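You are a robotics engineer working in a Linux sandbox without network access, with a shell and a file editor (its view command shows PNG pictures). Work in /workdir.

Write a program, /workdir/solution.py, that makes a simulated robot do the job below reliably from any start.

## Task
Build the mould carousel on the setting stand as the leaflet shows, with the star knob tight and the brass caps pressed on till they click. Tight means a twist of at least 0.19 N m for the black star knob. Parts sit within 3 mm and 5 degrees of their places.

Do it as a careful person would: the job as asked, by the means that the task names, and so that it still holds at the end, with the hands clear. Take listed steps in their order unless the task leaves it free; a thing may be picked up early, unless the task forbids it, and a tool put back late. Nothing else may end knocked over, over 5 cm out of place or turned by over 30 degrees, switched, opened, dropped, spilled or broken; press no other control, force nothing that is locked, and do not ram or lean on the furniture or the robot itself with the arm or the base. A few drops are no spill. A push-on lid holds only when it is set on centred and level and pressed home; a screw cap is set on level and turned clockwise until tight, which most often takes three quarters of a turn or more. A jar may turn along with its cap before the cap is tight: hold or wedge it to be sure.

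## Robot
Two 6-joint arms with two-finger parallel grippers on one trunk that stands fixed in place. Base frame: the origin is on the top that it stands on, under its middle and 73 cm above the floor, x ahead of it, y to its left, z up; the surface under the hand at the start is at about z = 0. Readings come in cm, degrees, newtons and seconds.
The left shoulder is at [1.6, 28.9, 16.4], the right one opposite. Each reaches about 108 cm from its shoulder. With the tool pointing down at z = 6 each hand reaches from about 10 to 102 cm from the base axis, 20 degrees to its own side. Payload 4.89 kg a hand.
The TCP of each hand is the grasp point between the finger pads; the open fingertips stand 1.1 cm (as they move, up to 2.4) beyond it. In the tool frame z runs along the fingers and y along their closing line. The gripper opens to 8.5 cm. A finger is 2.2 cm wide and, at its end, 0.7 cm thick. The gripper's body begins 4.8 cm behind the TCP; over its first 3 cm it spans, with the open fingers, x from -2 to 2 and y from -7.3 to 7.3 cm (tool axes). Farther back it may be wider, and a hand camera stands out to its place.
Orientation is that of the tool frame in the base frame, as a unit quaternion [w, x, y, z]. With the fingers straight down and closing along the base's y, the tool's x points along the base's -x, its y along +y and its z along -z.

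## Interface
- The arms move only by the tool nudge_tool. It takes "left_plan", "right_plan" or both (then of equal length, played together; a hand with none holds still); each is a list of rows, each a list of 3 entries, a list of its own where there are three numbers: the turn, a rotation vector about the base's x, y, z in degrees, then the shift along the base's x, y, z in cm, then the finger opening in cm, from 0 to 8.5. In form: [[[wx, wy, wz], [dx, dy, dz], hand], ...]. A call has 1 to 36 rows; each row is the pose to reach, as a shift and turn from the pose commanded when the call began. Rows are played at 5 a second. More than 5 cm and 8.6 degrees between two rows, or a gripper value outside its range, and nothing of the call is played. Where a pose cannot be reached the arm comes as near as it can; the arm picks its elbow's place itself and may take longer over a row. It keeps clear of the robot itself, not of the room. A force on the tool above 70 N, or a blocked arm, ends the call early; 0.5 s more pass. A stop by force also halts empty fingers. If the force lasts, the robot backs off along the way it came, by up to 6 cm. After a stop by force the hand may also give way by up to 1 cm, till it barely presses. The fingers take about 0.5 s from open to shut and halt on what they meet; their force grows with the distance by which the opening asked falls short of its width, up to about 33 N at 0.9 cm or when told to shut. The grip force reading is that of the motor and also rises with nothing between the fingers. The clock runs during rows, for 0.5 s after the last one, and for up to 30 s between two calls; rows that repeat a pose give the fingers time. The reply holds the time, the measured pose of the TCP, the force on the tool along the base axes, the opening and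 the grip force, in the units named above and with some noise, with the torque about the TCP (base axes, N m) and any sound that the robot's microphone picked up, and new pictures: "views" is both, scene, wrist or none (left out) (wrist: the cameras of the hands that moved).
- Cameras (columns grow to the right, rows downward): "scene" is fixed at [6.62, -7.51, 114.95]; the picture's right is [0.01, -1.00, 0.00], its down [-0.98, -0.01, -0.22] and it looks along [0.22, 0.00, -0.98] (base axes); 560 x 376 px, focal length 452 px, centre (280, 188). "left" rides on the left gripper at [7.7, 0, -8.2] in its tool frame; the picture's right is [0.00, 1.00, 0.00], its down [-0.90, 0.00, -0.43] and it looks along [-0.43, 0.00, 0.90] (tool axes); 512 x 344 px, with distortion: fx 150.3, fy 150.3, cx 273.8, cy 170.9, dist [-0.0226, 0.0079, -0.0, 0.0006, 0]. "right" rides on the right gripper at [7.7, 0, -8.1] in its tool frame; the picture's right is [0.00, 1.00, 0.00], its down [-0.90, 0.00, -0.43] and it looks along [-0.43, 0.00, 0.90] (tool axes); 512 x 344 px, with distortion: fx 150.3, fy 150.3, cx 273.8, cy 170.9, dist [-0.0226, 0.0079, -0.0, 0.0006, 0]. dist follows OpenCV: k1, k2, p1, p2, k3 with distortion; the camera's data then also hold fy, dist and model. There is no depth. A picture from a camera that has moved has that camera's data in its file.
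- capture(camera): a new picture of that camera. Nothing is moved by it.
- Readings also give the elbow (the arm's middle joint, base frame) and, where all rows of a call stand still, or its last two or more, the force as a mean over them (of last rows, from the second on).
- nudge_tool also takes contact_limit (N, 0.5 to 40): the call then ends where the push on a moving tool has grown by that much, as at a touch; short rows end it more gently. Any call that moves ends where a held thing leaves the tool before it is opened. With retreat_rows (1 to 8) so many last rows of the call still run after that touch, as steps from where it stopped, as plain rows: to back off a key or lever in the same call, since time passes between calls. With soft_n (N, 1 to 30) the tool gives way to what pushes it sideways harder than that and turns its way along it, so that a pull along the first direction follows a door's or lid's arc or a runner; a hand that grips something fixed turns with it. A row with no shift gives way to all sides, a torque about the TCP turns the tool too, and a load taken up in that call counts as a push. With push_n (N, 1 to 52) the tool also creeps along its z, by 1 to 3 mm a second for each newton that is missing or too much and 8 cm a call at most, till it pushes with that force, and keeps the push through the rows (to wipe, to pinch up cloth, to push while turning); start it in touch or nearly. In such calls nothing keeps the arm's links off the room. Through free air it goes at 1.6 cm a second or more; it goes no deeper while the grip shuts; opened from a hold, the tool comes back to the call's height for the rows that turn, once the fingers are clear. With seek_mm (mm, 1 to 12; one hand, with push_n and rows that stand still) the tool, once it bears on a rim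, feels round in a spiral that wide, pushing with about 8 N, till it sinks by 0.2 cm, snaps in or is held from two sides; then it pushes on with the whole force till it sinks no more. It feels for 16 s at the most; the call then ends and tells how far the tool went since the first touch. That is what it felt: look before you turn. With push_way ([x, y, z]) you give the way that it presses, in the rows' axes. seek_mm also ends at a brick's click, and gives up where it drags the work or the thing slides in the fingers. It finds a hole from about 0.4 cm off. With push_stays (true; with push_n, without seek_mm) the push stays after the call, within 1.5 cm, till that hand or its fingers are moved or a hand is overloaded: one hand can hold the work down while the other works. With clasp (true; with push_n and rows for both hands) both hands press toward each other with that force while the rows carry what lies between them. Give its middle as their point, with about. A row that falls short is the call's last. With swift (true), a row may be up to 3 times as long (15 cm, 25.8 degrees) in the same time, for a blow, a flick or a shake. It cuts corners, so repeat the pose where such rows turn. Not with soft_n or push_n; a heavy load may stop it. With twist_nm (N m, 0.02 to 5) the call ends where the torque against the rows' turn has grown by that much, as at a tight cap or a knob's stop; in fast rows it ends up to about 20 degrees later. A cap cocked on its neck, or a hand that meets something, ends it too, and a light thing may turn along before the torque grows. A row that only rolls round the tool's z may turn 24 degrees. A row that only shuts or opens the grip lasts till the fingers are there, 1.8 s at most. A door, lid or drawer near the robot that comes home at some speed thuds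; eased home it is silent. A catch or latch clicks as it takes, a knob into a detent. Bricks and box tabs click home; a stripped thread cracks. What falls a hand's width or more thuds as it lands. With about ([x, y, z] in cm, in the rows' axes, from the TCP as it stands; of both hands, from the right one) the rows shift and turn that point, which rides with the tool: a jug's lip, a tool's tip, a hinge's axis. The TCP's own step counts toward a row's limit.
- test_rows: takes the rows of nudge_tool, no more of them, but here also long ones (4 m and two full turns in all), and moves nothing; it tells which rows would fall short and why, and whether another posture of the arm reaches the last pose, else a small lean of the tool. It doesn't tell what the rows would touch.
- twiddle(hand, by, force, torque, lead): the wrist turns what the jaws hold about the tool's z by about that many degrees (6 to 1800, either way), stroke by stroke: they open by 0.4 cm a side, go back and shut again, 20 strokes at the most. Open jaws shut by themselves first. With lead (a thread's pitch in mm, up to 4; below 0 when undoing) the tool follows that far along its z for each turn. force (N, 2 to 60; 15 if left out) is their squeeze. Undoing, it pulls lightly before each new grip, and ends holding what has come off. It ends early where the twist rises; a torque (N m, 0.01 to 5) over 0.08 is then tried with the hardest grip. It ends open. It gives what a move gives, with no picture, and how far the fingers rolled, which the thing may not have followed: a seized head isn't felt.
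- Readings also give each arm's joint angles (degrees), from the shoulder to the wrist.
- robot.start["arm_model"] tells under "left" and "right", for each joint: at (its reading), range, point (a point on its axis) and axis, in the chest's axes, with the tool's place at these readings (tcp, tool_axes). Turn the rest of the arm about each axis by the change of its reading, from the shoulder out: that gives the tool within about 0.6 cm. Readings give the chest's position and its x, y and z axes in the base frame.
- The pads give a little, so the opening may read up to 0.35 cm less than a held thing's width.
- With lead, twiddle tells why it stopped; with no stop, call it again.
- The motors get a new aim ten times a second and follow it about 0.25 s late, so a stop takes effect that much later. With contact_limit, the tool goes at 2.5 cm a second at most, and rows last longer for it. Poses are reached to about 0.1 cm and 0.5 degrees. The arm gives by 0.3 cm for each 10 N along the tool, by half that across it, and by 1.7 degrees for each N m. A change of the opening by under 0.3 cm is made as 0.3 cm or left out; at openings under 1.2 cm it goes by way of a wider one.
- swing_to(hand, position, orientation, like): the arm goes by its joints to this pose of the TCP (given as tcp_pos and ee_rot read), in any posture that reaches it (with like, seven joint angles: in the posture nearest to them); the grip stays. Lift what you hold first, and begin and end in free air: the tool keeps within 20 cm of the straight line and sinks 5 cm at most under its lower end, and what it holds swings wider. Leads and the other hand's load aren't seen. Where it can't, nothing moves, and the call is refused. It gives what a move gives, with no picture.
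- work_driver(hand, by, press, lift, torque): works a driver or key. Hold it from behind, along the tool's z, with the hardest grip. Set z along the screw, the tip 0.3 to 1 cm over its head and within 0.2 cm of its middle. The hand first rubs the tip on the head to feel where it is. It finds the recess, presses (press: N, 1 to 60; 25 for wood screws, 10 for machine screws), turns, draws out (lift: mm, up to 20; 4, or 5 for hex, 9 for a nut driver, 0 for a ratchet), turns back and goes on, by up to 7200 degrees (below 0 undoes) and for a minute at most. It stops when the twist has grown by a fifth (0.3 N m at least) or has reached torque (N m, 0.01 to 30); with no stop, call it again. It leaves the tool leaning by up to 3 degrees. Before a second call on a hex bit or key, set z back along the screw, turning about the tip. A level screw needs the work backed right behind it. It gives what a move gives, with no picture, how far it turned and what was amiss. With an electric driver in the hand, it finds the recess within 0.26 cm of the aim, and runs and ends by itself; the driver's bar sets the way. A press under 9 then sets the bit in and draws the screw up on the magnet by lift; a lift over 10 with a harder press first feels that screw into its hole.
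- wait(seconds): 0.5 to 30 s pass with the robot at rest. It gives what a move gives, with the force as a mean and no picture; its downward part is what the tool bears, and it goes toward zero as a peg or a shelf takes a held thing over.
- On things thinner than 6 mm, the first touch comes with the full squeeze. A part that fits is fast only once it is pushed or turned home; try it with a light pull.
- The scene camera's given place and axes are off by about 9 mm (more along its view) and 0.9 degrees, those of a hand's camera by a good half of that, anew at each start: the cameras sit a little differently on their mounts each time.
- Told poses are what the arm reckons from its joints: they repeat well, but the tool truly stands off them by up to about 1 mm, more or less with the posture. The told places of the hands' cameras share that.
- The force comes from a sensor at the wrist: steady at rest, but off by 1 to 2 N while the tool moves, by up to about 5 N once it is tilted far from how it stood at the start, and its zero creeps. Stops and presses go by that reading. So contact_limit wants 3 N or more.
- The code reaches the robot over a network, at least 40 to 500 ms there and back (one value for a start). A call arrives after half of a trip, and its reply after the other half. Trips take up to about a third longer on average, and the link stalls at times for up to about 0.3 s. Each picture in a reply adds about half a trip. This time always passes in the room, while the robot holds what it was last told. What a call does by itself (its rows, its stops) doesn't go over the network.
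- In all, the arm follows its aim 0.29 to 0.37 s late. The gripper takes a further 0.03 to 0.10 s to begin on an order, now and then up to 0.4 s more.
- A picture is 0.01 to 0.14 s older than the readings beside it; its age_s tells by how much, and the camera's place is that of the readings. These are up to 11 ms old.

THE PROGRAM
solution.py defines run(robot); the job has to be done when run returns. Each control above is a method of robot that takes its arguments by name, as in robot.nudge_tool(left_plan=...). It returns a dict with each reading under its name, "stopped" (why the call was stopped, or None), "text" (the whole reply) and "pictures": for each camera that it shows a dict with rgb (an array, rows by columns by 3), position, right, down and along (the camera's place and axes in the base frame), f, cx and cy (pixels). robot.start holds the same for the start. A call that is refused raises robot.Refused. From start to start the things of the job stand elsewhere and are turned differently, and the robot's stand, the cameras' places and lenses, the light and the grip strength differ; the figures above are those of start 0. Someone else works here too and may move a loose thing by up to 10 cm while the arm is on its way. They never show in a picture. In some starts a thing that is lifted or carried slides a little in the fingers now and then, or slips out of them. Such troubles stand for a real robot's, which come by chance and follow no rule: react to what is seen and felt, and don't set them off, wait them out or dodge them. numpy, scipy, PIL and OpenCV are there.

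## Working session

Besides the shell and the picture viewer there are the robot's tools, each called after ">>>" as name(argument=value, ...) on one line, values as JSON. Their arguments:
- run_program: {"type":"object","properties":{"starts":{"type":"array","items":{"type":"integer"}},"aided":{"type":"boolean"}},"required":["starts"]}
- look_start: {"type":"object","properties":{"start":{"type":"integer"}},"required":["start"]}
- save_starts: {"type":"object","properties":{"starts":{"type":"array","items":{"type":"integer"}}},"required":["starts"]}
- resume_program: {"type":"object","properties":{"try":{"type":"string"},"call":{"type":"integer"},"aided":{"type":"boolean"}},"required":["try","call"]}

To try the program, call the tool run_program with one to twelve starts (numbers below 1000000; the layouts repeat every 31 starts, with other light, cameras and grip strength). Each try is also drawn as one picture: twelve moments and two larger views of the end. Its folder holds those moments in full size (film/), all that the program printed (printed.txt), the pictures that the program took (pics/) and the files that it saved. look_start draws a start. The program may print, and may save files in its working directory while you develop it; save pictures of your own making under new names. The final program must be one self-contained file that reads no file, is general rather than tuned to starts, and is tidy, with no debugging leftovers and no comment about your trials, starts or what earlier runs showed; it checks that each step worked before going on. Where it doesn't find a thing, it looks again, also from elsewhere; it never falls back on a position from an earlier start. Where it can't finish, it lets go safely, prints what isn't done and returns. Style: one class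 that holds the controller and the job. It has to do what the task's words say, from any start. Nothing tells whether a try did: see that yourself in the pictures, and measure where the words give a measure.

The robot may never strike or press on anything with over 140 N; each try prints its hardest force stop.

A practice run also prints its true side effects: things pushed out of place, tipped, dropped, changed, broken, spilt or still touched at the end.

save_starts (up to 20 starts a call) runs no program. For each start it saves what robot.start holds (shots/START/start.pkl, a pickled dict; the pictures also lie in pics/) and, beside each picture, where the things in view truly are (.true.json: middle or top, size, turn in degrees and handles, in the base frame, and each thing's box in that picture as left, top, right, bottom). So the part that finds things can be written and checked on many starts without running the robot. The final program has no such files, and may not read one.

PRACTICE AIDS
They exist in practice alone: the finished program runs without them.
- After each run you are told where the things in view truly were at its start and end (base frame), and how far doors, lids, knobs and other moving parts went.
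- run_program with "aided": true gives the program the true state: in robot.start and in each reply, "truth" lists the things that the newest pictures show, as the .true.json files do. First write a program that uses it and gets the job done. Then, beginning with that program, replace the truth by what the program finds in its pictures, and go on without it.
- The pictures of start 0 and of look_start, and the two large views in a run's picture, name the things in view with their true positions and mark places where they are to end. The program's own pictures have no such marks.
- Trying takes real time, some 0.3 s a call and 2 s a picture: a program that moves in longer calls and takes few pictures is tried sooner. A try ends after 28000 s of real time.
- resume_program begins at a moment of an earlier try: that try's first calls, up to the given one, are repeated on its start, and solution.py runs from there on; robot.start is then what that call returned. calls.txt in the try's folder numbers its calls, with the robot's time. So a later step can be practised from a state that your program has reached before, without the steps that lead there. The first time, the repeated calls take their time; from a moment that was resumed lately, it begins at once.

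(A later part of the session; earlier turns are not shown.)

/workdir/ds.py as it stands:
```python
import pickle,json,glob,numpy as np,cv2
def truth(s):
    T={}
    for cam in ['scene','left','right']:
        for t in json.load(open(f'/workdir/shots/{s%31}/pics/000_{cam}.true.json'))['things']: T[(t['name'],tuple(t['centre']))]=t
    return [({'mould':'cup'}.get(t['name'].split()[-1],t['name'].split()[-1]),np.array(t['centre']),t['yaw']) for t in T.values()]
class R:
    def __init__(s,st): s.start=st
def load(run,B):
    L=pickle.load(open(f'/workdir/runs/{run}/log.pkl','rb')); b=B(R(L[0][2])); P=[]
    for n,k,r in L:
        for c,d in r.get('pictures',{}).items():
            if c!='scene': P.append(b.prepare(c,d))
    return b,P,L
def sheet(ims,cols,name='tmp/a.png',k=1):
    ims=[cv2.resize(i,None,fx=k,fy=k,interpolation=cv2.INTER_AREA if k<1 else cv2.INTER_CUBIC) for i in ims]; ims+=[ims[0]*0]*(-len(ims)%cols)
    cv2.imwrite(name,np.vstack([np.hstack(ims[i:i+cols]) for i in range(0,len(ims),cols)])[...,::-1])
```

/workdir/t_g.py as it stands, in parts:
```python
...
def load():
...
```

```bash
cd /workdir && cat src/e_pic.py src/f_see.py
```

```text
    # ------------------------------------------------------------------ pictures

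    def take_picture(self, hand):
        return self.prepare(hand, self.robot.capture(camera=hand)["pictures"][hand])

    def prepare(self, camera, data):
        """Wraps a picture with its lens data and its colours measured against the table's."""
        left, _, right = np.linalg.svd(np.stack([data["right"], data["down"], data["along"]], 1))
        picture = SimpleNamespace(
            camera=camera, rgb=data["rgb"], told_place=np.array(data["position"], float),
            told_axes=left @ right, focal=np.array([data["f"], data.get("fy", data["f"])]),
            centre=np.array([data["cx"], data["cy"]]) - 0.5, dist=np.array(data.get("dist", np.zeros(5)), float))
        level = np.log(cv2.GaussianBlur(picture.rgb.astype(np.float32), (0, 0), 1.0) + 4)
        green, blue = level[..., 1] - (level[..., 0] + level[..., 2]) / 2, level[..., 2] - level[..., 0]
        lit = level[..., 1] > np.log(28)
        if camera not in self.table_tint:
            counts, greens, blues = np.histogram2d(green[lit], blue[lit], (60, 70), ((-0.2, 0.4), (-0.5, 0.9)))
            counts = ndimage.gaussian_filter(counts, 1)
            peaks = np.argwhere((counts == ndimage.maximum_filter(counts, 5)) & (counts > 6e-4 * lit.sum()))
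            self.table_tint[camera] = greens[peaks[-1, 0]] + 0.005, blues[peaks[-1, 1]] + 0.01
        picture.green, picture.blue = green - self.table_tint[camera][0], blue - self.table_tint[camera][1]
        picture.table = ((np.abs(picture.green) < 0.055) & (np.abs(picture.blue) < 0.11)
                         & (level[..., 1] > np.log(18)))
        picture.tone = np.sqrt(cv2.GaussianBlur(picture.rgb.astype(np.float32), (0, 0), 0.5) + 1)
        picture.clear = self.past_fingers(picture, self.readings[camera + "_gripper_width"])
        return picture

    def past_fingers(self, picture, opening):
        """The pixels that the gripper does not cover."""
        clear = np.pad(np.ones(np.subtract(picture.rgb.shape[:2], 6), bool), 3)
        tip, half = self.fingertip(opening), opening / 2
        blocks = [(1.3, half - 0.2, half + 1.3, tip + 0.3, tip - 3.8),
                  (1.6, half + 0.3, half + 3.4, tip - 3.3, -6), (2.0, 0, 7.3, -4.0, -6)]
        lean = self.turn([0, -25.5, 0]) @ [[0, -1, 0], [1, 0, 0], [0, 0, 1]]
        in_tool_frame = SimpleNamespace(**{**vars(picture), "told_place": LENS, "told_axes": lean})
        for deep, inner, outer, front, back in blocks:
            for side in (-1, 1):
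                clear &= ~self.covered(in_tool_frame, np.array(
                    [[x, side * y, z] for x in (-deep, deep) for y in (inner, outer) for z in (front, back)]))
        return clear

    def covered(self, picture, corners):
        """The pixels that a convex body with these corners covers."""
        pixels = self.project(picture, corners)
        hull = cv2.convexHull(pixels[pixels[:, 0] > -999].astype(np.int32))
        return cv2.fillConvexPoly(np.zeros(picture.rgb.shape[:2], np.uint8), hull, 1) > 0

    def camera_pose(self, picture, mount=None):
        mount = self.mount[picture.camera] if mount is None else mount
        return picture.told_place + picture.told_axes @ mount[:3], picture.told_axes @ self.turn(mount[3:])

    def project(self, picture, points, mount=None):
        """Pixels (column, row) of points; far off the picture for points beside or behind the lens."""
        place, axes = self.camera_pose(picture, mount)
        local = (points - place) @ axes
        depth = np.maximum(local[..., 2], 0.3 * np.linalg.norm(local, axis=-1) + 1e-6)
        x, y = local[..., 0] / depth, local[..., 1] / depth
        k1, k2, p1, p2, k3 = picture.dist
        r2 = x * x + y * y
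        gain = 1 + r2 * (k1 + r2 * (k2 + r2 * k3))
        bent = np.stack([x * gain + 2 * p1 * x * y + p2 * (r2 + 2 * x * x),
                         y * gain + 2 * p2 * x * y + p1 * (r2 + 2 * y * y)], -1)
        return np.where((depth == local[..., 2])[..., None], bent * picture.focal + picture.centre, -999)

    def back_project(self, picture, pixels, height):
        """The points at this height that these pixels show."""
        place, axes = self.camera_pose(picture)
        flat = ((np.reshape(pixels, (-1, 1, 2)) - picture.centre) / picture.focal).astype(float)
        flat = cv2.undistortPoints(flat, np.eye(3), picture.dist)[:, 0]
        rays = np.column_stack([flat, np.ones(len(flat))]) @ axes.T
        return place + rays * (height - place[2]) / np.minimum(rays[:, 2:], -1e-3)

    @staticmethod
    def sample(image, pixels, outside=0.0):
        """The image's values at these pixels."""
        flat = np.reshape(pixels, (-1, 2)).astype(np.float32)
        padded = np.resize(flat, (len(flat) // 1024 + 1, 1024, 2))
        values = cv2.remap(np.asarray(image, np.float32), padded, None, cv2.INTER_LINEAR,
                           borderValue=(outside,) * 4)
        return values.reshape(-1, *image.shape[2:])[:len(flat)].reshape(pixels.shape[:-1] + image.shape[2:])

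    def find_walls(self, pictures):
        """The walls stand at the far and the right edge of the table."""
        xs, ys = np.arange(0, 110, 0.25), np.arange(-130, 20, 0.25)
        ground = np.stack(np.broadcast_arrays(xs[:, None], ys, 0), -1)
        seen = np.zeros(ground.shape[:2], bool)
        for picture in pictures:
            table = ndimage.binary_opening(picture.table, np.ones((5, 5)))
            place = self.camera_pose(picture)[0]
            near = np.linalg.norm(ground[..., :2] - place[:2], axis=-1) < 1.3 * place[2]
            seen |= near & (self.sample(table, self.project(picture, ground)) > 0.5)
        regions = ndimage.label(seen)[0]
        seen = regions == 1 + np.bincount(regions.ravel())[1:].argmax()
        self.back_wall = xs[np.flatnonzero(seen.sum(1) > 30)[-1]]
        self.side_wall = ys[np.flatnonzero(seen.sum(0) > 60)[0]]

    # ------------------------------------------------------------------ outlines

    @classmethod
    @cache
    def outline(cls, kind):
        """Points, tangents (anticlockwise from above) and roles of a thing's edges, in its own frame."""
        def loop(radius, z, role, count, centre=np.zeros(3), dip=0.0):
            angles = np.arange(count) * 360 / count + np.array([[0], [0.01]])
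            radii = radius - dip * (1 + np.cos(np.radians(6 * angles))) / 2
            here, onward = centre + z * UP + radii[..., None] * cls.heading(angles)
            return here, onward - here, np.full(count, role)

        def polygon(corners, role, count):
            shares = np.linspace(0.04, 0.96, count)[:, None]
            sides = list(zip(corners, np.roll(corners, -1, 0)))
            return (np.vstack([a + shares * (b - a) for a, b in sides]),
                    np.repeat([b - a for a, b in sides], count, 0), np.full(4 * count, role))

        part = PARTS.get(kind)
        if kind == "leaflet":
            slope = np.radians(LEAFLET_SLOPE)
            rise = LEAFLET_LENGTH * np.array([np.cos(slope), 0, np.sin(slope)])
            half = np.array([0, LEAFLET_WIDTH / 2, 0])
            loops = [polygon(np.array([half, -half, rise - half, rise + half]), MARK, 30)]
        elif kind == "stand":
            corners = part.foot * cls.heading(np.arange(45, 360, 90.0))
            loops = [polygon(corners + part.height * UP, TOP_EDGE, 14), polygon(corners, BOTTOM_EDGE, 7),
                     loop(DISC_RADIUS, DISC_TOP, MARK, 48)]
        elif kind == "plate":
            loops = [loop(part.top, part.height, TOP_EDGE, 72), loop(part.foot, 0, BOTTOM_EDGE, 24),
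                     loop(0.95, HUB_HEIGHT, MARK, 16)]
            loops += [loop(0.33, part.height, MARK, 16, INDEX_CIRCLE * cls.heading(a)) for a in FIFTHS + 36]
        elif kind == "knob":
            loops = [loop(part.top, KNOB_RIM, TOP_EDGE, 72, dip=KNOB_DIP),
                     loop(part.foot, KNOB_UNDERSIDE, BOTTOM_EDGE, 72, dip=KNOB_DIP),
                     loop(KNOB_HUB, 0, BOTTOM_EDGE, 36), loop(STUD_RADIUS, 0, UNDER_MARK, 12)]
        else:
            loops = [loop(part.top, CAP_RIM if kind == "cap" else part.height, TOP_EDGE, 48),
                     loop(part.foot - 0.06, 0.08, BOTTOM_EDGE, 32), loop(part.bore or CAP_SOCKET, 0, UNDER_MARK, 20)]
            if part.bore:
                loops.append(loop(part.bore, part.height, MARK, 24 if part.bore > 0.5 else 12))
        points, tangents, roles = (np.concatenate(column) for column in zip(*loops))
        return points, tangents / np.linalg.norm(tangents, axis=1, keepdims=True), roles

    def flanks(self, foot, radius, flare, heights, eye):
        """Points and tangents of the two lines that bound an upright cone or rod, as seen from eye."""
        x, y, z = eye - foot
        cosine = (radius - flare * z) / max(np.hypot(x, y), 1e-6)
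        sides = [-1, 1] if abs(cosine) < 1 else []
        angles = np.arctan2(y, x) + np.repeat(sides, len(heights)) * np.arccos(np.clip(cosine, -1, 1))
        outward = self.heading(np.degrees(angles))
        tangents = UP - flare * outward
        return foot + radius * outward + np.tile(heights, len(sides))[:, None] * tangents, tangents

    def visible_edges(self, kind, eye):
        """Points, tangents, roles and silhouette flags of the edges that face an eye, in the thing's own frame."""
        if kind == "carousel":
            pieces = [self.visible_edges("plate", eye)]
            for thing in self.fitted:
                if thing.pin is not None:
                    offset = (PIN_CIRCLE * self.heading(FIFTHS[thing.pin])
                              + (PARTS[thing.kind].seat - PARTS["plate"].seat) * UP)
                    points, *rest = self.visible_edges(thing.kind, eye - offset)
                    pieces.append((points + offset, *rest))
            return [np.concatenate(column) for column in zip(*pieces)]
        part = PARTS.get(kind)
        flare = (part.foot - part.top) / part.height if kind == "cup" else 0.0
        points, tangents, roles = self.outline(kind)
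        side = ((np.cross(tangents, UP) + flare * UP) * (eye - points)).sum(1) > 0
        face = (eye[2] > points[:, 2]) == np.isin(roles, (TOP_EDGE, MARK))
        rim = np.isin(roles, (TOP_EDGE, BOTTOM_EDGE))
        shown = face | (side & rim) | (kind == "leaflet")
        pieces = [(points[shown], tangents[shown], roles[shown], (rim & (face != side))[shown])]
        rods = []
        if kind == "plate":
            rods = [(foot, PIN_RADIUS, np.arange(0.8, 5, 0.6)) for foot in PIN_CIRCLE * self.heading(FIFTHS)]
        elif kind in ("sleeve", "cup", "cap"):
            rods = [(np.zeros(3), part.foot, np.arange(0.25, part.height - 0.2, 0.3))]
        elif kind == "knob":
            rods = [(np.zeros(3), KNOB_HUB, np.arange(0.15, KNOB_UNDERSIDE, 0.15)),
                    (np.zeros(3), part.foot - 0.05, np.arange(KNOB_UNDERSIDE + 0.15, KNOB_RIM, 0.2))]
        for foot, radius, heights in rods:
            points, tangents = self.flanks(foot, radius, flare, heights, eye)
            pieces.append((points, tangents, np.full(len(points), FLANK), np.full(len(points), kind != "plate")))
        points, *rest = (np.concatenate(column) for column in zip(*pieces))
        shown = np.ones(len(points), bool)
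        if kind == "knob" and eye[2] > KNOB_RIM:
            under = np.maximum(KNOB_UNDERSIDE - points[:, 2:], 0) / (eye[2] - points[:, 2:])
            shown = (under[:, 0] == 0) | (np.hypot(*(points + under * (eye - points)).T[:2]) > part.foot)
        return [column[shown] for column in (points, *rest)]

    def trace(self, picture, kind, place, axes):
        """The edges that a picture can show of a thing at this pose: own points, pixels, outward normals."""
        own, tangents, roles, silhouette = self.visible_edges(kind, (self.camera_pose(picture)[0] - place) @ axes)
        points = place + own @ axes.T
        pixels = self.project(picture, points)
        along = self.project(picture, points + 0.01 * tangents @ axes.T) - pixels
        normals = along[:, ::-1] * [-1, 1] / (np.linalg.norm(along, axis=1, keepdims=True) + 1e-9)
        normals *= np.sign((normals * (pixels - self.project(picture, points.mean(0)))).sum(1, keepdims=True))
        shown = self.sample(picture.clear, pixels) > 0.5
        return SimpleNamespace(own=own[shown], pixels=pixels[shown], normals=normals[shown],
                               silhouette=silhouette[shown], roles=roles[shown], share=shown.mean())

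    def edge_strength(self, picture, pixels, normals, reach=0.7):
        """How sharply the colour changes across these edge points, from 0 to 1."""
        inner, outer = (self.sample(picture.tone, pixels + side * reach * normals) for side in (-1, 1))
        step = np.linalg.norm(inner - outer, axis=-1)
        return step / (step + 2.0)

    def fit(self, pictures, kind, place, axes, moves):
        """The pose near the given one whose outline lies best on the pictures' edges.

        Each row of moves is a shift and a turn: the largest change that is tried in that way.
        """
        moves = np.array(moves, float)
        ticks = {1: 21, 2: 11, 3: 9, 4: 7}[len(moves)]
        grid = np.stack(np.meshgrid(*[np.linspace(-1, 1, ticks)] * len(moves)), -1).reshape(-1, len(moves))
        for _ in range(9):
            changes = grid @ moves
            places, frames = place + changes[:, :3], self.turn(changes[:, 3:]) @ axes
            score, widest = -1e-6 * np.abs(grid).sum(1), 0.0
            for picture in pictures:
                edges = self.trace(picture, kind, place, axes)
                if len(edges.own) < 8:
                    continue
                pixels = self.project(picture, places[:, None] + edges.own @ frames.transpose(0, 2, 1))
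                across = np.abs(((pixels - edges.pixels) * edges.normals).sum(-1))
                stride = np.median(across.max(0)) / (ticks - 1)
                score += self.edge_strength(picture, pixels, edges.normals, np.clip(stride, 0.7, 6)).sum(1)
                widest = max(widest, stride)
            place, axes = places[score.argmax()], frames[score.argmax()]
            if widest < 0.04:
                break
            moves *= 2.8 / (ticks - 1)
        return place, axes

    def fit_resting(self, pictures, kind, place, yaw, span, swing=0.0, tilt=0):
        """Place and yaw of a thing at this tilt, searched within span and swing."""
        axes = self.frame(yaw, tilt)
        lever = PARTS[kind].height / 2 * axes[:, 2] if tilt else np.zeros(3)
        moves = [[span, 0, 0, 0, 0, 0], [0, span, 0, 0, 0, 0]]
        if swing:
            moves.append([*np.cross(lever, np.radians(swing) * UP), 0, 0, swing])
        place, axes = self.fit(pictures, kind, place, axes, moves)
        return place, self.yaw_of(axes)

    @staticmethod
    def coloured(picture, kind):
        low_green, high_green, low_blue, high_blue = PARTS[kind].colour
        return ((picture.green > low_green) & (picture.green < high_green)
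                & (picture.blue > low_blue) & (picture.blue < high_blue))

    def face(self, thing):
        """Points on a thing's top face, or within its body when it has fallen."""
        part = PARTS[thing.kind]
        own = (part.height * (0.7 if thing.tilt else 1) * UP
               + (part.top + part.bore) / 2 * self.heading(np.arange(0, 360, 20.0)))
        return thing.place + own @ self.frame(thing.yaw, thing.tilt).T

    def looks_like(self, picture, thing, expected, lost=False):
        """Whether the picture shows this thing; an expected one, or a lost one by the stand, may be hemmed in."""
        kind, part, place, axes = thing.kind, PARTS[thing.kind], thing.place, self.frame(thing.yaw, thing.tilt)
        by_stand = (expected or lost) and np.hypot(*(place - self.stand.place)[:2]) < PARTS["plate"].foot + 1.5
        edges = self.trace(picture, kind, place, axes)
        if edges.share < (0.6 if expected else 0.8):
            return False
        pixels, normals = edges.pixels[edges.silhouette], edges.normals[edges.silhouette]
        colour = self.coloured(picture, kind)
        band = max(2.8, 0.3 * picture.focal[0] / np.linalg.norm(place - self.camera_pose(picture)[0]))
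        face, around = self.project(picture, self.face(thing)), pixels + band * normals
        bright = picture.tone.mean(2)
        if expected:
            colour |= picture.rgb.max(2) > GLARE
        if kind == "knob" or (expected and thing.tilt):
            colour |= bright < (0.86 if expected else 0.75) * np.median(self.sample(bright, around))
        if not (self.sample(colour, face).mean() > (0.5 if expected else 0.7)
                and self.sample(colour, pixels - 1.5 * normals).mean() > (0.35 if expected else 0.5)
                and (by_stand or self.sample(picture.table, around).mean() > (0.25 if expected else 0.55))
                and self.sample(colour, around).mean() < (0.6 if expected else 0.3)
                and np.median(self.edge_strength(picture, pixels, normals)) > 0.17):
            return False
        shade = np.log(np.median(self.sample(bright, pixels - 1.5 * normals))
                       / np.median(self.sample(bright, pixels + 2 * band * normals)))
        if thing.tilt:
            return kind != "knob" or shade < -0.08
        middle = self.project(picture, place + part.height * UP + 0.1 * self.heading(FIFTHS))
        hole = np.log(np.median(self.sample(bright, face)) / self.sample(bright, middle).mean())
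        if kind == "knob":
            lobed = self.match(picture, kind, place, axes, TOP_EDGE) - self.match(
                picture, kind, place, self.frame(thing.yaw + 30), TOP_EDGE)
            return shade < -0.08 and (expected or hole < 0.08) and lobed > 0.075
        if part.bore:
            dark = hole > 0.04 or kind == "collar" or self.sample(colour, middle).mean() < 0.6
            return dark and self.match(picture, kind, place, axes, MARK) > 0.2
        return {"plate": shade > 0.05, "stand": shade < 0.05}.get(kind, True)

    def likeness(self, pictures, thing):
        """How well a thing's outline, the table just outside it and a cap's dark socket agree with the pictures."""
        total, axes = 0.0, self.frame(thing.yaw, thing.tilt)
        for picture in pictures:
            edges = self.trace(picture, thing.kind, thing.place, axes)
            if edges.silhouette.any():
                pixels, normals = edges.pixels[edges.silhouette], edges.normals[edges.silhouette]
                outside, inside = (self.sample(picture.table, pixels + side * normals).mean() for side in (2, -2))
                total += self.edge_strength(picture, edges.pixels, edges.normals).mean() + 0.3 * (outside - inside)
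            sight = thing.place - self.camera_pose(picture)[0]
            if thing.kind == "cap" and edges.share > 0.8 and sight @ axes[:, 2] > 0.12 * np.linalg.norm(sight):
                rings = thing.place + np.multiply.outer([0.2, 0.75], self.heading(np.arange(0, 360, 30.0))) @ axes.T
                socket, face = self.sample(picture.tone.mean(2), self.project(picture, rings))
                total += np.clip(np.log(np.median(face) / np.quantile(socket, 0.25)) - 0.03, -0.1, 0.2)
        return total

    def match(self, picture, kind, place, axes, role):
        """The mean strength of the picture's edges under these edges of a thing."""
        edges = self.trace(picture, kind, place, axes)
        strength = self.edge_strength(picture, edges.pixels, edges.normals)[edges.roles == role]
        return strength.mean() if len(strength) else 0.0

    def spot(self, picture, kinds, lost=()):
        """The things of these kinds that the picture shows; lost kinds may have fallen over or lie on the plate."""
        lens = self.camera_pose(picture)[0]
        reach = min(1.2 * lens[2] + 10, 50)
        found = []

        def worth_a_look(kind, spot):
            return (np.linalg.norm(spot[:2] - lens[:2]) < reach - 4 and not self.hidden(picture, spot, kind)
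                    and all(one.kind != kind or np.linalg.norm(self.middle(one) - spot) > 2 for one in found))

        for kind in kinds:
            for thing in self.loose:
                if thing.kind == kind and thing.votes > 1 and worth_a_look(kind, self.middle(thing)):
                    seen = self.settle([picture], kind, self.middle(thing), thing.tilt, [thing.yaw])
                    if self.looks_like(picture, seen, np.linalg.norm(seen.place - thing.place) < 0.6):
                        found.append(seen)
            spots = self.patches(picture, kind, 0.0, reach)
            if kind in lost:
                spots = self.by_the_stand(picture, kind, spots, reach)
            for spot in spots:
                if worth_a_look(kind, spot):
                    part = PARTS[kind]
                    parallax = (part.foot - 0.65 * part.height) * (lens - spot) * [1, 1, 0] / (lens - spot)[2]
                    fits = [self.settle([picture], kind, spot + parallax * (0 < tilt < 180), tilt)
                            for tilt in [0, *(FALLEN.get(kind, ()) if kind in lost else ())]]
                    fits = [seen for seen in fits if self.looks_like(picture, seen, False, kind in lost)]
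                    found += sorted(fits, key=lambda seen: -self.likeness([picture], seen))[:1]
        for seen in found:
            seen.picture, seen.distance = picture, np.linalg.norm(seen.place - lens)
        return found

    def patches(self, picture, kind, level, reach):
        """The spots at this level over which the picture shows a patch of this part's colour and size."""
        part, lens, cell = PARTS[kind], self.camera_pose(picture)[0], 0.25
        xs = np.arange(max(lens[0] - reach, -8), min(lens[0] + reach, self.back_wall + 3), cell)
        ys = np.arange(max(lens[1] - reach, self.side_wall - 3), lens[1] + reach, cell)
        ground = np.stack(np.broadcast_arrays(xs[:, None], ys, level), -1)
        colour = self.sample(self.coloured(picture, kind) & picture.clear,
                             self.project(picture, ground + 0.65 * part.height * UP))
        radius = part.top + 0.7 if kind == "stand" else (part.foot + part.top) / 2
        half = int((radius + 1.2) / cell)
        away = cell * np.hypot(*np.mgrid[-half:half + 1, -half:half + 1])
        body = (away < 0.9 * radius) & (away > max(part.bore if part.height < 2 else 0, radius - 2.5))
        around = (away > radius + 0.4) & (away < radius + 1.2)
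        response = cv2.filter2D(colour, -1, body / body.sum() - around / around.sum(), borderType=cv2.BORDER_CONSTANT)
        return ground[(response == ndimage.maximum_filter(response, 15)) & (response > 0.4)]

    def by_the_stand(self, picture, kind, spots, reach):
        """Adds the patches on the stand's foot, and on its disc or the fitted plate, to those on the table."""
        part = PARTS[kind]
        level, radius = (PARTS["ring"].seat, PARTS["plate"].foot) if self.plate() else (DISC_TOP, DISC_RADIUS)
        low, high = (self.patches(picture, kind, height, reach) for height in (PARTS["stand"].height, level))
        spots = np.vstack([spots[self.foot_distance(spots) > 0], low[self.foot_distance(low) <= 0],
                           high[np.hypot(*(high - self.stand.place).T[:2]) < radius]])
        gaps = [self.post_distance(spots + 0.6 * part.height * UP, *post) for post in self.posts(self.loose)]
        return spots[np.min(gaps, 0) > 0.3 * min(part.foot, part.height)]

    def settle(self, pictures, kind, spot, tilt=0, yaws=range(0, 360, 40)):
        """The thing of this kind and tilt that fits the pictures best, with its middle about over spot."""
        lying, fits = 0 < tilt < 180, []
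        for yaw in yaws if lying else [0.0]:
            place = self.foot_for(kind, spot, yaw, tilt)
            span = 0.5 + 0.15 * PARTS[kind].height + 0.6 * (kind == "stand")
            swing = 22 if lying else {"knob": 30, "stand": 45}.get(kind, 0)
            if kind == "plate":
                place = self.fit_resting(pictures, kind, place, yaw, 1.5)[0]
                yaw = self.yaw_of(self.fit(pictures, kind, place, np.eye(3), [[0, 0, 0, 0, 0, 36]])[1])
                span, swing = 0.2, 3
            place, yaw = self.fit_resting(pictures, kind, place, yaw, span, swing, tilt)
            fits.append(SimpleNamespace(kind=kind, place=place, yaw=yaw, tilt=tilt))
        return max(fits, key=lambda seen: self.likeness(pictures, seen)) if lying else fits[0]

    def hidden(self, picture, place, kind):
        """Whether the leaflet or the carousel is between the camera and this place."""
        lens = self.camera_pose(picture)[0]
        sight = np.linspace(place + PARTS[kind].height * UP, lens, 100)
        if self.leaflet is not None and (self.room_distance(sight) < 0).any():
            return True
        if self.stand is None:
            return False
        return any((self.post_distance(sight, *post) < 0).any() for post in self.posts(self.loose) if post[2] > 1)
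```

```bash
cd /workdir && cat lg.py sm.py dv.py ed.py; ls runs | tail -30
```

```text
import pickle,sys,numpy as np,re
np.set_printoptions(precision=2,suppress=True,linewidth=200)
L=pickle.load(open(f'runs/{sys.argv[1]}/log.pkl','rb')); mode=sys.argv[2] if len(sys.argv)>2 else 'n'
lo,hi=(map(int,sys.argv[3].split(':')) if len(sys.argv)>3 else (0,9999)); c=0
for n,k,r in L:
    if n not in('note','step','start'): c+=1
    if not lo<=c<=hi: continue
    if n in('note','step'): print(' ',n[0],*[round(float(x),2) if isinstance(x,(float,np.floating)) else x for x in k])
    elif n not in('start','capture'):
        h='left' if 'left_plan' in k or k.get('hand')=='left' else 'right'
        opt={a:v for a,v in k.items() if not a.endswith('plan') and a not in('views','hand')}
        txt=' '.join(l for l in r['text'].split('\n') if not re.match(r'(hardest|left_|right_|time|chest|(left|right) joints allow)',l))
        if mode=='a' or (mode=='o' and (opt or r['stopped'])) or (r['stopped'] and not opt):
            print(c,f"{r['time']:.0f}s",h[0],n[:4],len(k.get(h+'_plan',[])),opt,np.array(r[h+'_tcp_pos']),np.array(r[h+'_ft_force']).round(1),np.array(r[h+'_torque']),r[h+'_gripper_width'],re.sub(r"stopped in row|\(\w+ hand\)|; the commanded.*|by as much as was asked|the \w+ tool went since the first|, or is held from two sides","",txt)[:200])
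# compact summary of runs: sm.py RUN...
import pickle,sys,glob,numpy as np
for run in sorted(sum((glob.glob(f'runs/{a}*') for a in sys.argv[1:]),[])):
    try: L=pickle.load(open(run+'/log.pkl','rb'))
    except Exception as e: print(run,e); continue
    c=0; out=[]; last=None; seeks=0; slips=[]; prev=None; line=None
    def add(s):
        global prev,line
        key=s.split(' ',1)[1]
        if line!=(last and last[0]): out.append(f'\n  step{last and last[0]}:'); line=last and last[0]; prev=None
        out.append('*' if key==prev else ' '+s+';'); prev=key
    for n,k,r in L:
        if n=='step': last=k
        elif n=='note':
            if k[0]=='SETBACK' and k[1]!='staged drop': add(f'#{c} '+('DROP' if 'left the' in k[1] or 'come up' in k[1] else k[1][:70].replace('the ','').replace(' is not where it was seen',' moved').replace(' is to be seen','')))
            if k[0]=='STAGED': add(f'#{c} STAGED {k[1]} r{np.hypot(*k[2][:2]):.0f} z{k[2][2]:.0f}')
            if k[0]=='shove': add(f'#{c} shove {k[2][0]:.0f},{k[2][1]:.0f},{k[2][2]:.0f}') if np.isfinite(k[3]) else 0
            if k[0]=='seek': seeks+=1
            if k[0]=='slip' and k[2]>.25: slips.append(f'{k[1]}#{c}:{k[2]:.1f}')
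        elif n!='start':
            c+=1
            if 'leant' in r.get('text',''): add(f"#{c} LEANT")
            if 'out of reach' in r.get('text',''): add(f"#{c} SHORT")
    print(run[5:],'step',last and last[0],'calls',c,'seeks',seeks,'slips',*slips,''.join(out))
    p=open(run+'/printed.txt').read().strip()
    if p and 'Setback' not in p: print('   PRINT',p[-300:].replace('\n',' / '))
# helpers: builder with state from a run, pictures by call number
from ds import *
import solution as S
from types import SimpleNamespace as NS
np.set_printoptions(precision=2,suppress=True,linewidth=200)
def calls(run): return [x for x in pickle.load(open(f'runs/{run}/log.pkl','rb')) if x[0] not in('note','step')]
def builder(run,i):
    L=calls(run); b=S.CarouselBuilder(R(L[0][2])); vars(b).update(pickle.load(open(f'runs/{run}/state{i}.pkl','rb')))
    for t in b.loose+b.fitted+[b.stand]: vars(t).setdefault('tilt',0); vars(t).setdefault('doubtful',False)
    return b,L
def pic(b,L,i):
    j=i
    while L[j][0]=='capture': j-=1
    b.readings=L[j][2]; (c,d),=L[i][2]['pictures'].items(); return b.prepare(c,d)
def crop(b,p,point,s,size=260,gamma=.7,pts=()):
    c=b.project(p,np.array(point,float)); M=np.array([[2*s/size,0,c[0]-s],[0,2*s/size,c[1]-s]])
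    im=cv2.warpAffine((255*(p.rgb/255.)**gamma).astype(np.uint8),M,(size,size),flags=cv2.INTER_CUBIC|cv2.WARP_INVERSE_MAP)
    for u in pts: cv2.circle(im,tuple(((u-c+s)*size/2/s).astype(int).tolist()),1,(255,0,255))
    return im
def tests(self,picture,thing):
    kind, part, place, axes = thing.kind, S.PARTS[thing.kind], thing.place, self.frame(thing.yaw, thing.tilt)
    edges = self.trace(picture, kind, place, axes)
    pixels, normals = edges.pixels[edges.silhouette], edges.normals[edges.silhouette]
    if not len(pixels): return 'unseen'
    colour = self.coloured(picture, kind)
    band = max(2.8, 0.3 * picture.focal[0] / np.linalg.norm(place - self.camera_pose(picture)[0]))
    face, around = self.project(picture, self.face(thing)), pixels + band * normals
    bright = picture.tone.mean(2)
    shade = np.log(np.median(self.sample(bright, pixels - 1.5 * normals)) / np.median(self.sample(bright, pixels + 2 * band * normals)))
    middle = self.project(picture, place + part.height * S.UP + 0.1 * self.heading(S.FIFTHS))
    hole = np.log(np.median(self.sample(bright, face)) / self.sample(bright, middle).mean())
    d=dict(share=edges.share,face=self.sample(colour, face).mean(),inner=self.sample(colour, pixels - 1.5 * normals).mean(),table=self.sample(picture.table, around).mean(),carr=self.sample(colour, around).mean(),edge=np.median(self.edge_strength(picture, pixels, normals)),shade=shade,hole=hole,g=np.median(self.sample(picture.green,face)),b=np.median(self.sample(picture.blue,face)),lev=np.median(self.sample(picture.rgb[...,1],face)))
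    if kind=='knob' and not thing.tilt: d['lobed']=self.match(picture, kind, place, axes, S.TOP_EDGE) - self.match(picture, kind, place, self.frame(thing.yaw + 30), S.TOP_EDGE)
    return ' '.join(f'{k}={v:.2f}' for k,v in d.items())
def show(b,p,t,s=45):
    e=b.trace(p,t.kind,t.place,b.frame(t.yaw,t.tilt)); return crop(b,p,t.place+S.UP*.5,s,pts=e.pixels[::2])
def sub(f,a,b,n=1):
    f='/workdir/src/'+f+'.py' if '/' not in f and '.' not in f else f
    s=open(f).read(); assert s.count(a)>=1,(f,a); assert n==0 or s.count(a)==n,(f,a,s.count(a)); open(f,'w').write(s.replace(a,b))
def swap(f,name,new):
    """replace method `name` (with decorators) by new text"""
    import re
    f='/workdir/src/'+f+'.py'; s=open(f).read()
    m=re.search(r'(    @\w+\n)*    def '+name+r'\(.*?(?=\n\n    (?:@|def |# ---)|\Z)',s,re.S); assert m,name
    end='\n' if m.end()==len(s) else ''
    s=s[:m.start()]+new.strip('\n')+end+s[m.end():] if new else s[:m.start()].rstrip('\n')+end+s[m.end():]
    open(f,'w').write(s)
038_start127
038_start128
038_start129
038_start130
038_start131
038_start132
038_start152
039_start126
040_start126
041_start136
041_start137
041_start138
041_start139
041_start140
041_start141
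041_start142
041_start143
041_start144
041_start145
042_start139
043_start146
043_start147
043_start148
043_start149
043_start150
043_start151
043_start153
043_start154
043_start155
043_start156
```

```bash
cd /workdir && python3 sm.py 043_start150 043_start151 043_start153 043_start149 | grep -v PRINT
```

```text
043_start149 step 20 calls 908 seeks 10 slips cup#760:0.3 
  step0: #59 STAGED collar r31 z11;
  step2: #144 STAGED sleeve r21 z14;
  step5: #299 STAGED ring r13 z15;
  step9: #381 no loose ring;** #428 ring moved; #483 shove 47,-8,0; #511 no loose ring; #549 ring does not slide on;
  step11: #596 STAGED cup r21 z13;
  step14: #721 STAGED cup r21 z14;
  step15: #776 STAGED cap r13 z8;
043_start150 step 20 calls 821 seeks 2 slips 
  step0: #45 STAGED collar r9 z12;
  step3: #167 fingers did not close on washer;*
  step4: #230 STAGED knob r20 z11;
  step6: #350 STAGED ring r31 z7;
  step8: #416 STAGED ring r12 z15;
  step9: #447 shove 34,-11,0; #473 STAGED ring r10 z15;
  step16: #651 STAGED cap r13 z13;
  step18: #704 no room to take cap; #725 STAGED cap r28 z9;
  step19: #771 STAGED cap r9 z14;
043_start151 step 20 calls 878 seeks 2 slips 
  step2: #124 STAGED sleeve r9 z16;
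  step3: #176 fingers did not close on washer; #207 STAGED washer r33 z8;
  step8: #401 STAGED ring r21 z12;
  step10: #468 STAGED cup r12 z15;
  step11: #524 STAGED cup r32 z7;
  step14: #616 no room to take cup;** #642 no loose cup; #644 no room to take cup;* #705 STAGED cup r16 z9;
  step16: #762 STAGED cap r12 z15;
  step18: #823 STAGED cap r18 z9;
043_start153 step 20 calls 728 seeks 6 slips 
  step1: #65 ring moved;
  step2: #106 DROP; #125 STAGED sleeve r22 z11;
  step3: #160 fingers did not close on washer;
  step4: #204 STAGED knob r17 z13;
  step7: #343 STAGED ring r13 z10;
  step8: #394 STAGED ring r16 z13;
  step11: #474 STAGED cup r14 z14;
  step14: #554 DROP;
  step15: #591 STAGED cap r13 z14;
  step17: #650 STAGED cap r13 z8;
```

```bash
cd /workdir && python3 lg.py 043_start150 a 150:200 | cut -c1-230; echo; python3 lg.py 043_start153 a 148:185 | cut -c1-230
```

```text
  n slip sleeve 0.01 [0.13 0.   3.4 ] -0.05
151 378s r nudg 2 {} [35.81 -0.98 17.36] [0.  0.1 0.2] [-0.01  0.01  0.  ] 3.2 
152 379s r nudg 2 {} [35.8  -0.98 17.36] [ 0.   0.2 -0.1] [-0.02  0.01  0.  ] 3.2 
153 380s r nudg 2 {} [35.67 -0.93 17.36] [-0.3  0.1  0. ] [ 0.   -0.04  0.  ] 3.2 
154 382s r nudg 2 {} [35.77 -0.97 17.32] [ 0.2  0.5 -0.8] [-0.07  0.03  0.  ] 3.2 
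155 385s r nudg 23 {'contact_limit': 5} [35.7  -0.96 14.96] [-1.2  0.2 -0.4] [-0.04  0.06 -0.01] 3.2  12 : the force on the tool changed 
  n down [-0.05 -0.01  2.96]
156 389s r nudg 17 {'contact_limit': 10} [35.71 -1.   12.17] [-0.7  0.4  0. ] [-0.04 -0.02  0.  ] 3.2  15 : the force on the tool changed 
  n down [-0.05 -0.04  0.17]
157 390s r nudg 2 {} [35.79 -0.94 12.16] [ 0.   0.9 -0.2] [-0.12  0.01 -0.01] 4.36 
158 392s r nudg 4 {} [35.78 -0.95 19.04] [-0.3  0.  -0.9] [ 0.   -0.04  0.  ] 4.36 
  n seen sleeve right
  s 3 ('washer', None) 159
160 396s r nudg 13 {} [58.6  32.72  6.71] [ 0.  -0.4 -0.2] [0.07 0.02 0.03] 5.35 
162 398s r nudg 2 {} [58.59 32.6   6.86] [ 0.3 -0.2 -0.7] [0.05 0.03 0.02] 5.41 
163 399s r nudg 2 {} [58.46 32.56  6.85] [ 0.3  0.4 -0.5] [-0.03  0.04  0.  ] 5.41 
164 404s r nudg 20 {'contact_limit': 5} [58.49 32.54  2.64] [-0.1 -0.3  0.3] [0.06 0.   0.02] 5.35 
165 406s r nudg 2 {} [58.53 32.58  3.06] [0.1 0.2 5.9] [-0.03 -0.03 -0.02] 2.51 
166 408s r nudg 2 {} [58.51 32.56  3.07] [ 0.5  0.2 -0.3] [-0.02  0.08  0.  ] 5.35 
167 409s r nudg 3 {} [58.44 32.54  6.77] [ 0.1 -0.2 -0.1] [0.03 0.03 0.01] 5.35 
  n SETBACK the fingers did not close on the washer
168 417s r nudg 32 {} [ 13.51 -28.52  68.44] [ 0.4  0.5 -0.3] [-0.06  0.04  0.  ] 5.35 
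169 421s l nudg 20 {} [55.96 32.22 25.15] [-0.4  0.7  0.2] [-0.13 -0.06  0.  ] 8.51 
170 424s l nudg 7 {} [53.62 32.7   9.33] [-0.4  0.7  0.1] [-0.12 -0.07 -0.01] 8.51 
172 429s l nudg 17 {} [58.55 27.7   9.29] [-0.3  0.7  0. ] [-0.13 -0.05  0.  ] 8.51 
174 434s l nudg 21 {} [53.69 32.69  9.25] [0.  0.1 0. ] [-0.05 -0.03  0.  ] 8.51 
  n examined washer [58.97 33.1   0.  ] -0.0 0 3 3 [2.86 1.25]
176 441s l nudg 23 {} [13.44 28.64 68.5 ] [-0.2  0.4  0.3] [-0.07 -0.03  0.  ] 8.51 
177 446s r nudg 20 {} [49.86  8.99 40.09] [-0.1  0.1  0.3] [ 0.01 -0.03  0.  ] 5.35 
178 450s r nudg 13 {} [58.88 32.98  6.76] [-0.5  0.1 -0.2] [ 0.   -0.07  0.  ] 5.35 
180 455s r nudg 20 {'contact_limit': 5} [58.84 32.96  2.74] [-0.4 -0.3  0.1] [ 0.04 -0.05  0.  ] 5.35 
181 457s r nudg 2 {} [58.87 33.01  3.06] [-0.6 -2.   6.8] [0.12 0.15 0.07] 2.48 
182 459s r nudg 2 {} [58.86 33.    3.06] [ 0.3 -0.3  0.2] [0.02 0.05 0.03] 5.35 
183 460s r nudg 3 {} [58.88 32.99  6.83] [ 0.2  0.2 -0.1] [-0.01  0.04  0.02] 5.35 
  n SETBACK the fingers did not close on the washer
184 468s r nudg 33 {} [ 13.53 -28.57  68.44] [-0.6  0.9  0.1] [-0.12 -0.08  0.02] 5.35 
185 473s l nudg 20 {} [56.1  32.7  17.88] [-0.2  0.8  0.4] [-0.13 -0.06  0.01] 8.51 
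186 475s l nudg 4 {} [54.02 33.1   9.32] [-0.8  0.4  0.2] [-0.09 -0.14  0.01] 8.51 
188 478s l nudg 13 {} [55.53 29.48  9.3 ] [-0.8  0.6  0. ] [-0.1  -0.11  0.01] 8.51 
190 484s l nudg 20 {} [54.04 32.87  9.27] [-0.6  0.4  0.3] [-0.08 -0.09  0.  ] 8.51 
191 485s l nudg 2 {} [54.09 33.13  9.3 ] [-0.1  0.4  0.2] [-0.08 -0.03 -0.01] 8.51 
  n examined washer [58.9  33.85  0.  ] -0.0 0 3 3 [2.84 1.36]
193 492s l nudg 20 {} [55.82 33.86 10.8 ] [0.4 1.  0. ] [-0.16  0.03  0.02] 5.45 
194 496s l nudg 12 {} [58.9  33.48  6.91] [-0.1  0.7  0.3] [-0.16 -0.01  0.02] 5.45 
196 501s l nudg 20 {'contact_limit': 5} [58.85 33.49  2.68] [0.3 0.7 0.7] [-0.16  0.04  0.04] 5.45 
197 503s l nudg 2 {} [58.85 33.48  2.71] [-0.3  0.7  3.5] [-0.08  0.05  0.06] 3.73 
199 505s l nudg 4 {} [58.83 33.48  6.77] [ 0.3  0.5 -0.7] [-0.08  0.02  0.03] 3.73 
200 508s l nudg 8 {} [47.36 29.75  6.93] [ 0.5  0.5 -0.1] [-0.15 -0.02  0.05] 3.73 

148 371s l nudg 2 {} [35.63 -1.08 17.32] [-0.4  0.3 -0.4] [-0.03 -0.07  0.01] 3.2 
149 377s l nudg 23 {'contact_limit': 5} [35.66 -1.04 11.98] [-0.6  0.6  2.9] [-0.01 -0.01  0.  ] 3.2 
  n down [-0.01  0.07  0.01]
150 378s l nudg 2 {} [35.67 -1.07 11.86] [-0.5  0.3  0.2] [-0.05 -0.07  0.01] 4.36 
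151 380s l nudg 4 {} [35.68 -1.04 18.95] [-0.6  0.6 -0.5] [-0.07 -0.09  0.  ] 4.36 
  n seen sleeve left
  s 3 ('washer', None) 152
153 385s l nudg 18 {} [13.43 28.54 68.4 ] [-0.1  0.5 -0.2] [-0.04 -0.01  0.  ] 4.36 
154 392s r nudg 32 {} [59.21 31.34  6.81] [-1.4  1.   0.6] [-0.16 -0.15 -0.08] 5.48 
156 394s r nudg 2 {} [59.17 31.46  6.81] [-1.1  0.7  0.8] [-0.13 -0.1  -0.08] 5.48 
157 399s r nudg 20 {'contact_limit': 5} [59.16 31.48  2.67] [-1.5  0.6  1.1] [-0.14 -0.15 -0.07] 5.48 
158 401s r nudg 2 {} [59.2  31.57  3.27] [-1.6  0.7  2.3] [-0.09 -0.13 -0.07] 2.48  2 : the held thing left the tool
159 403s r nudg 2 {} [59.2  31.57  3.27] [-1.2  0.5  0.7] [-0.12 -0.12 -0.07] 5.4 
160 404s r nudg 3 {} [59.18 31.55  7.39] [-0.7  0.5  0.1] [-0.09 -0.07 -0.07] 5.4 
  n SETBACK the fingers did not close on the washer
161 412s r nudg 32 {} [ 13.51 -28.56  68.46] [0.3 0.1 0. ] [-0.01  0.05  0.01] 5.4 
162 417s l nudg 22 {} [52.19 24.55  9.28] [-0.9  0.1  0. ] [ 0.   -0.11  0.01] 4.36 
164 421s l nudg 12 {} [52.2  24.56  9.31] [-0.6  0.3 -0.2] [-0.04 -0.08  0.  ] 4.36 
166 426s l nudg 20 {} [49.55 31.31  9.34] [-0.6 -0.4  0. ] [ 0.06 -0.08  0.  ] 4.36 
167 427s l nudg 2 {} [49.28 31.6   9.23] [-0.6  0.3 -0.2] [-0.03 -0.08  0.  ] 4.36 
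  n examined washer [60.1  30.91  0.  ] -0.0 0 3 3 [2.62 1.14]
169 435s l nudg 22 {} [13.41 28.55 68.46] [-0.4 -0.1 -0.1] [ 0.01 -0.05  0.  ] 4.36 
170 442s r nudg 30 {} [59.88 30.88  6.76] [-1.4  0.3  0.6] [-0.05 -0.17 -0.01] 5.4 
172 444s r nudg 2 {} [59.89 31.08  6.83] [-1.2  0.3  0.6] [-0.06 -0.15 -0.03] 5.4 
173 449s r nudg 20 {'contact_limit': 5} [59.93 31.08  2.71] [-1.9  0.5  0.7] [-0.09 -0.23 -0.02] 5.4 
174 451s r nudg 2 {} [59.93 31.08  2.73] [-1.7  0.7  1. ] [-0.06 -0.2  -0.02] 3.72 
176 453s r nudg 4 {} [59.91 31.06  6.81] [-1.8  0.5 -0.3] [-0.06 -0.24 -0.03] 3.72 
177 456s r nudg 11 {} [46.92 30.2   6.89] [-0.6  1.1  0.2] [-0.18 -0.02 -0.08] 3.72 
178 461s r nudg 20 {'contact_limit': 5} [46.93 30.2   2.72] [-0.9  0.7  3. ] [-0.15 -0.11 -0.06] 3.72 
179 462s r nudg 2 {} [46.91 30.19  2.62] [-0.3  0.5  1. ] [-0.11  0.   -0.04] 5.0 
180 464s r nudg 3 {} [46.92 30.21  6.75] [-0.9  0.6  0.1] [-0.12 -0.09 -0.08] 5.0 
181 466s r nudg 4 {} [46.99 30.27  6.62] [0.  0.6 0. ] [-0.08  0.    0.  ] 5.4 
183 468s r nudg 2 {} [47.06 30.36  6.61] [ 0.  -0.2  0.1] [ 0.02  0.01 -0.01] 5.4 
184 472s r nudg 20 {'contact_limit': 5} [47.07 30.34  2.41] [-0.2  0.   0.4] [-0.01 -0.02 -0.01] 5.4 
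185 474s r nudg 2 {} [47.07 30.34  2.42] [0.1 0.1 0.9] [-0.02 -0.02  0.  ] 3.76 
```

```bash
cd /workdir && ls runs/043_start150 | head -40; cat > t_w.py <<'E'
from dv import *
import sys,glob
from scipy.spatial.transform import Rotation
# all takes: pitch, success
rows=[]
for run in sorted(glob.glob('runs/03[0-9]*')+glob.glob('runs/04*')+glob.glob('runs/028*')+glob.glob('runs/025*')):
    try: L=pickle.load(open(run+'/log.pkl','rb'))
    except Exception: continue
    C=[x for x in L if x[0] not in('note','step')]
    prev=None
    for i,(n,k,r) in enumerate(C):
        if n!='nudge_tool': continue
        h='left' if 'left_plan' in k else 'right'
        w=k[h+'_plan'][0][2]
        if prev and prev[0]==h and prev[2] and w<prev[1]-2.5 and r[h+'_tcp_pos'][2]<5:
            q=r[h+'_ee_rot']; A=Rotation.from_quat([*q[1:],q[0]]).as_matrix()
            rows.append((run[5:],i,h,round(w+1.3,1),np.degrees(np.arcsin(A[2,0])),r[h+'_gripper_width']-(w+1.3),np.array(r[h+'_tcp_pos'])))
        prev=(h,w,'contact_limit' in k)
import collections
D=collections.defaultdict(lambda:[0,0])
for r in rows:
    key=(r[3],int(round(r[4]/15))*15); D[key][0]+=1; D[key][1]+= not(-.6<r[5]<.65)
for k in sorted(D): print(k,D[k],end='; ')
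print()
for r in rows:
    if not(-.6<r[5]<.65): print(r[0],r[1],r[2],r[3],round(r[4]),round(r[5],2),r[6])
E
python3 t_w.py
```

```text
calls.txt
film
film.png
log.pkl
pics
printed.txt
solution.py
state0.pkl
state1.pkl
state10.pkl
state11.pkl
state12.pkl
state13.pkl
state14.pkl
state15.pkl
state16.pkl
state17.pkl
state18.pkl
state19.pkl
state2.pkl
state20.pkl
state3.pkl
state4.pkl
state5.pkl
state6.pkl
state7.pkl
state8.pkl
state9.pkl
(2.6, -30) [26, 0]; (2.6, -15) [35, 0]; (2.6, 0) [587, 4]; (2.6, 15) [8, 0]; (2.6, 30) [8, 0]; (2.6, 45) [4, 0]; (2.6, 60) [4, 0]; (3.2, -30) [6, 0]; (3.2, -15) [3, 0]; (3.2, 0) [123, 0]; (3.2, 15) [4, 0]; (3.2, 60) [1, 0]; (3.8, -45) [1, 0]; (3.8, -30) [8, 1]; (3.8, -15) [16, 4]; (3.8, 0) [112, 0]; (3.8, 15) [2, 1]; (3.8, 30) [5, 0]; (3.8, 45) [4, 1]; (4.0, 0) [98, 0]; (4.0, 15) [4, 0]; (4.1, -30) [34, 1]; (4.1, -15) [89, 1]; (4.1, 0) [535, 1]; (4.1, 15) [13, 0]; (4.1, 30) [15, 0]; (4.1, 45) [12, 0]; (4.1, 60) [2, 0]; (4.1, 75) [1, 0]; (4.3, -30) [4, 0]; (4.3, -15) [4, 0]; (4.3, 0) [144, 1]; (4.3, 15) [3, 0]; (4.3, 30) [3, 0]; (4.3, 60) [2, 0]; (4.4, -30) [2, 0]; (4.4, -15) [8, 0]; (4.4, 0) [109, 1]; (4.4, 30) [1, 1]; (5.2, -30) [33, 0]; (5.2, -15) [62, 0]; (5.2, 0) [529, 0]; (5.2, 15) [16, 0]; (5.2, 30) [24, 0]; (5.2, 45) [13, 0]; (5.2, 60) [5, 0]; 
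025_start71 371 left 4.1 0 -1.25 [ 16.53 -15.16   4.44]
025_start83 79 left 2.6 0 -1.33 [25.87 -9.58  2.65]
028_start78 59 right 2.6 0 -1.31 [42.9  -0.28  2.75]
028_start82 68 right 2.6 0 -1.28 [ 45.11 -46.55   2.71]
030_start107 124 right 3.8 -15 -1.35 [59.8  28.13  3.32]
030_start88 229 left 4.3 0 -1.25 [ 29.08 -26.67   3.43]
030_start91 156 right 3.8 -15 -1.28 [59.22 31.47  3.26]
032_start104 546 left 4.1 -35 -1.34 [54.83 31.85  3.25]
033_start112 41 right 4.4 0 -1.28 [36.6   2.31  2.34]
033_start121 57 right 2.6 0 -1.31 [ 30.9  -12.18   2.61]
038_start124 394 left 4.1 -15 -1.35 [ 42.04 -46.54   4.68]
041_start142 239 right 3.8 40 -0.92 [18.8  13.07  2.82]
043_start150 165 right 3.8 -15 -1.29 [58.53 32.58  3.06]
043_start150 181 right 3.8 15 -1.32 [58.87 33.01  3.06]
043_start151 174 right 3.8 -30 -1.25 [62.94 29.41  3.29]
043_start153 158 right 3.8 -15 -1.32 [59.2  31.57  3.27]
043_start156 53 left 4.4 30 -1.27 [50.37 32.5   3.02]
```

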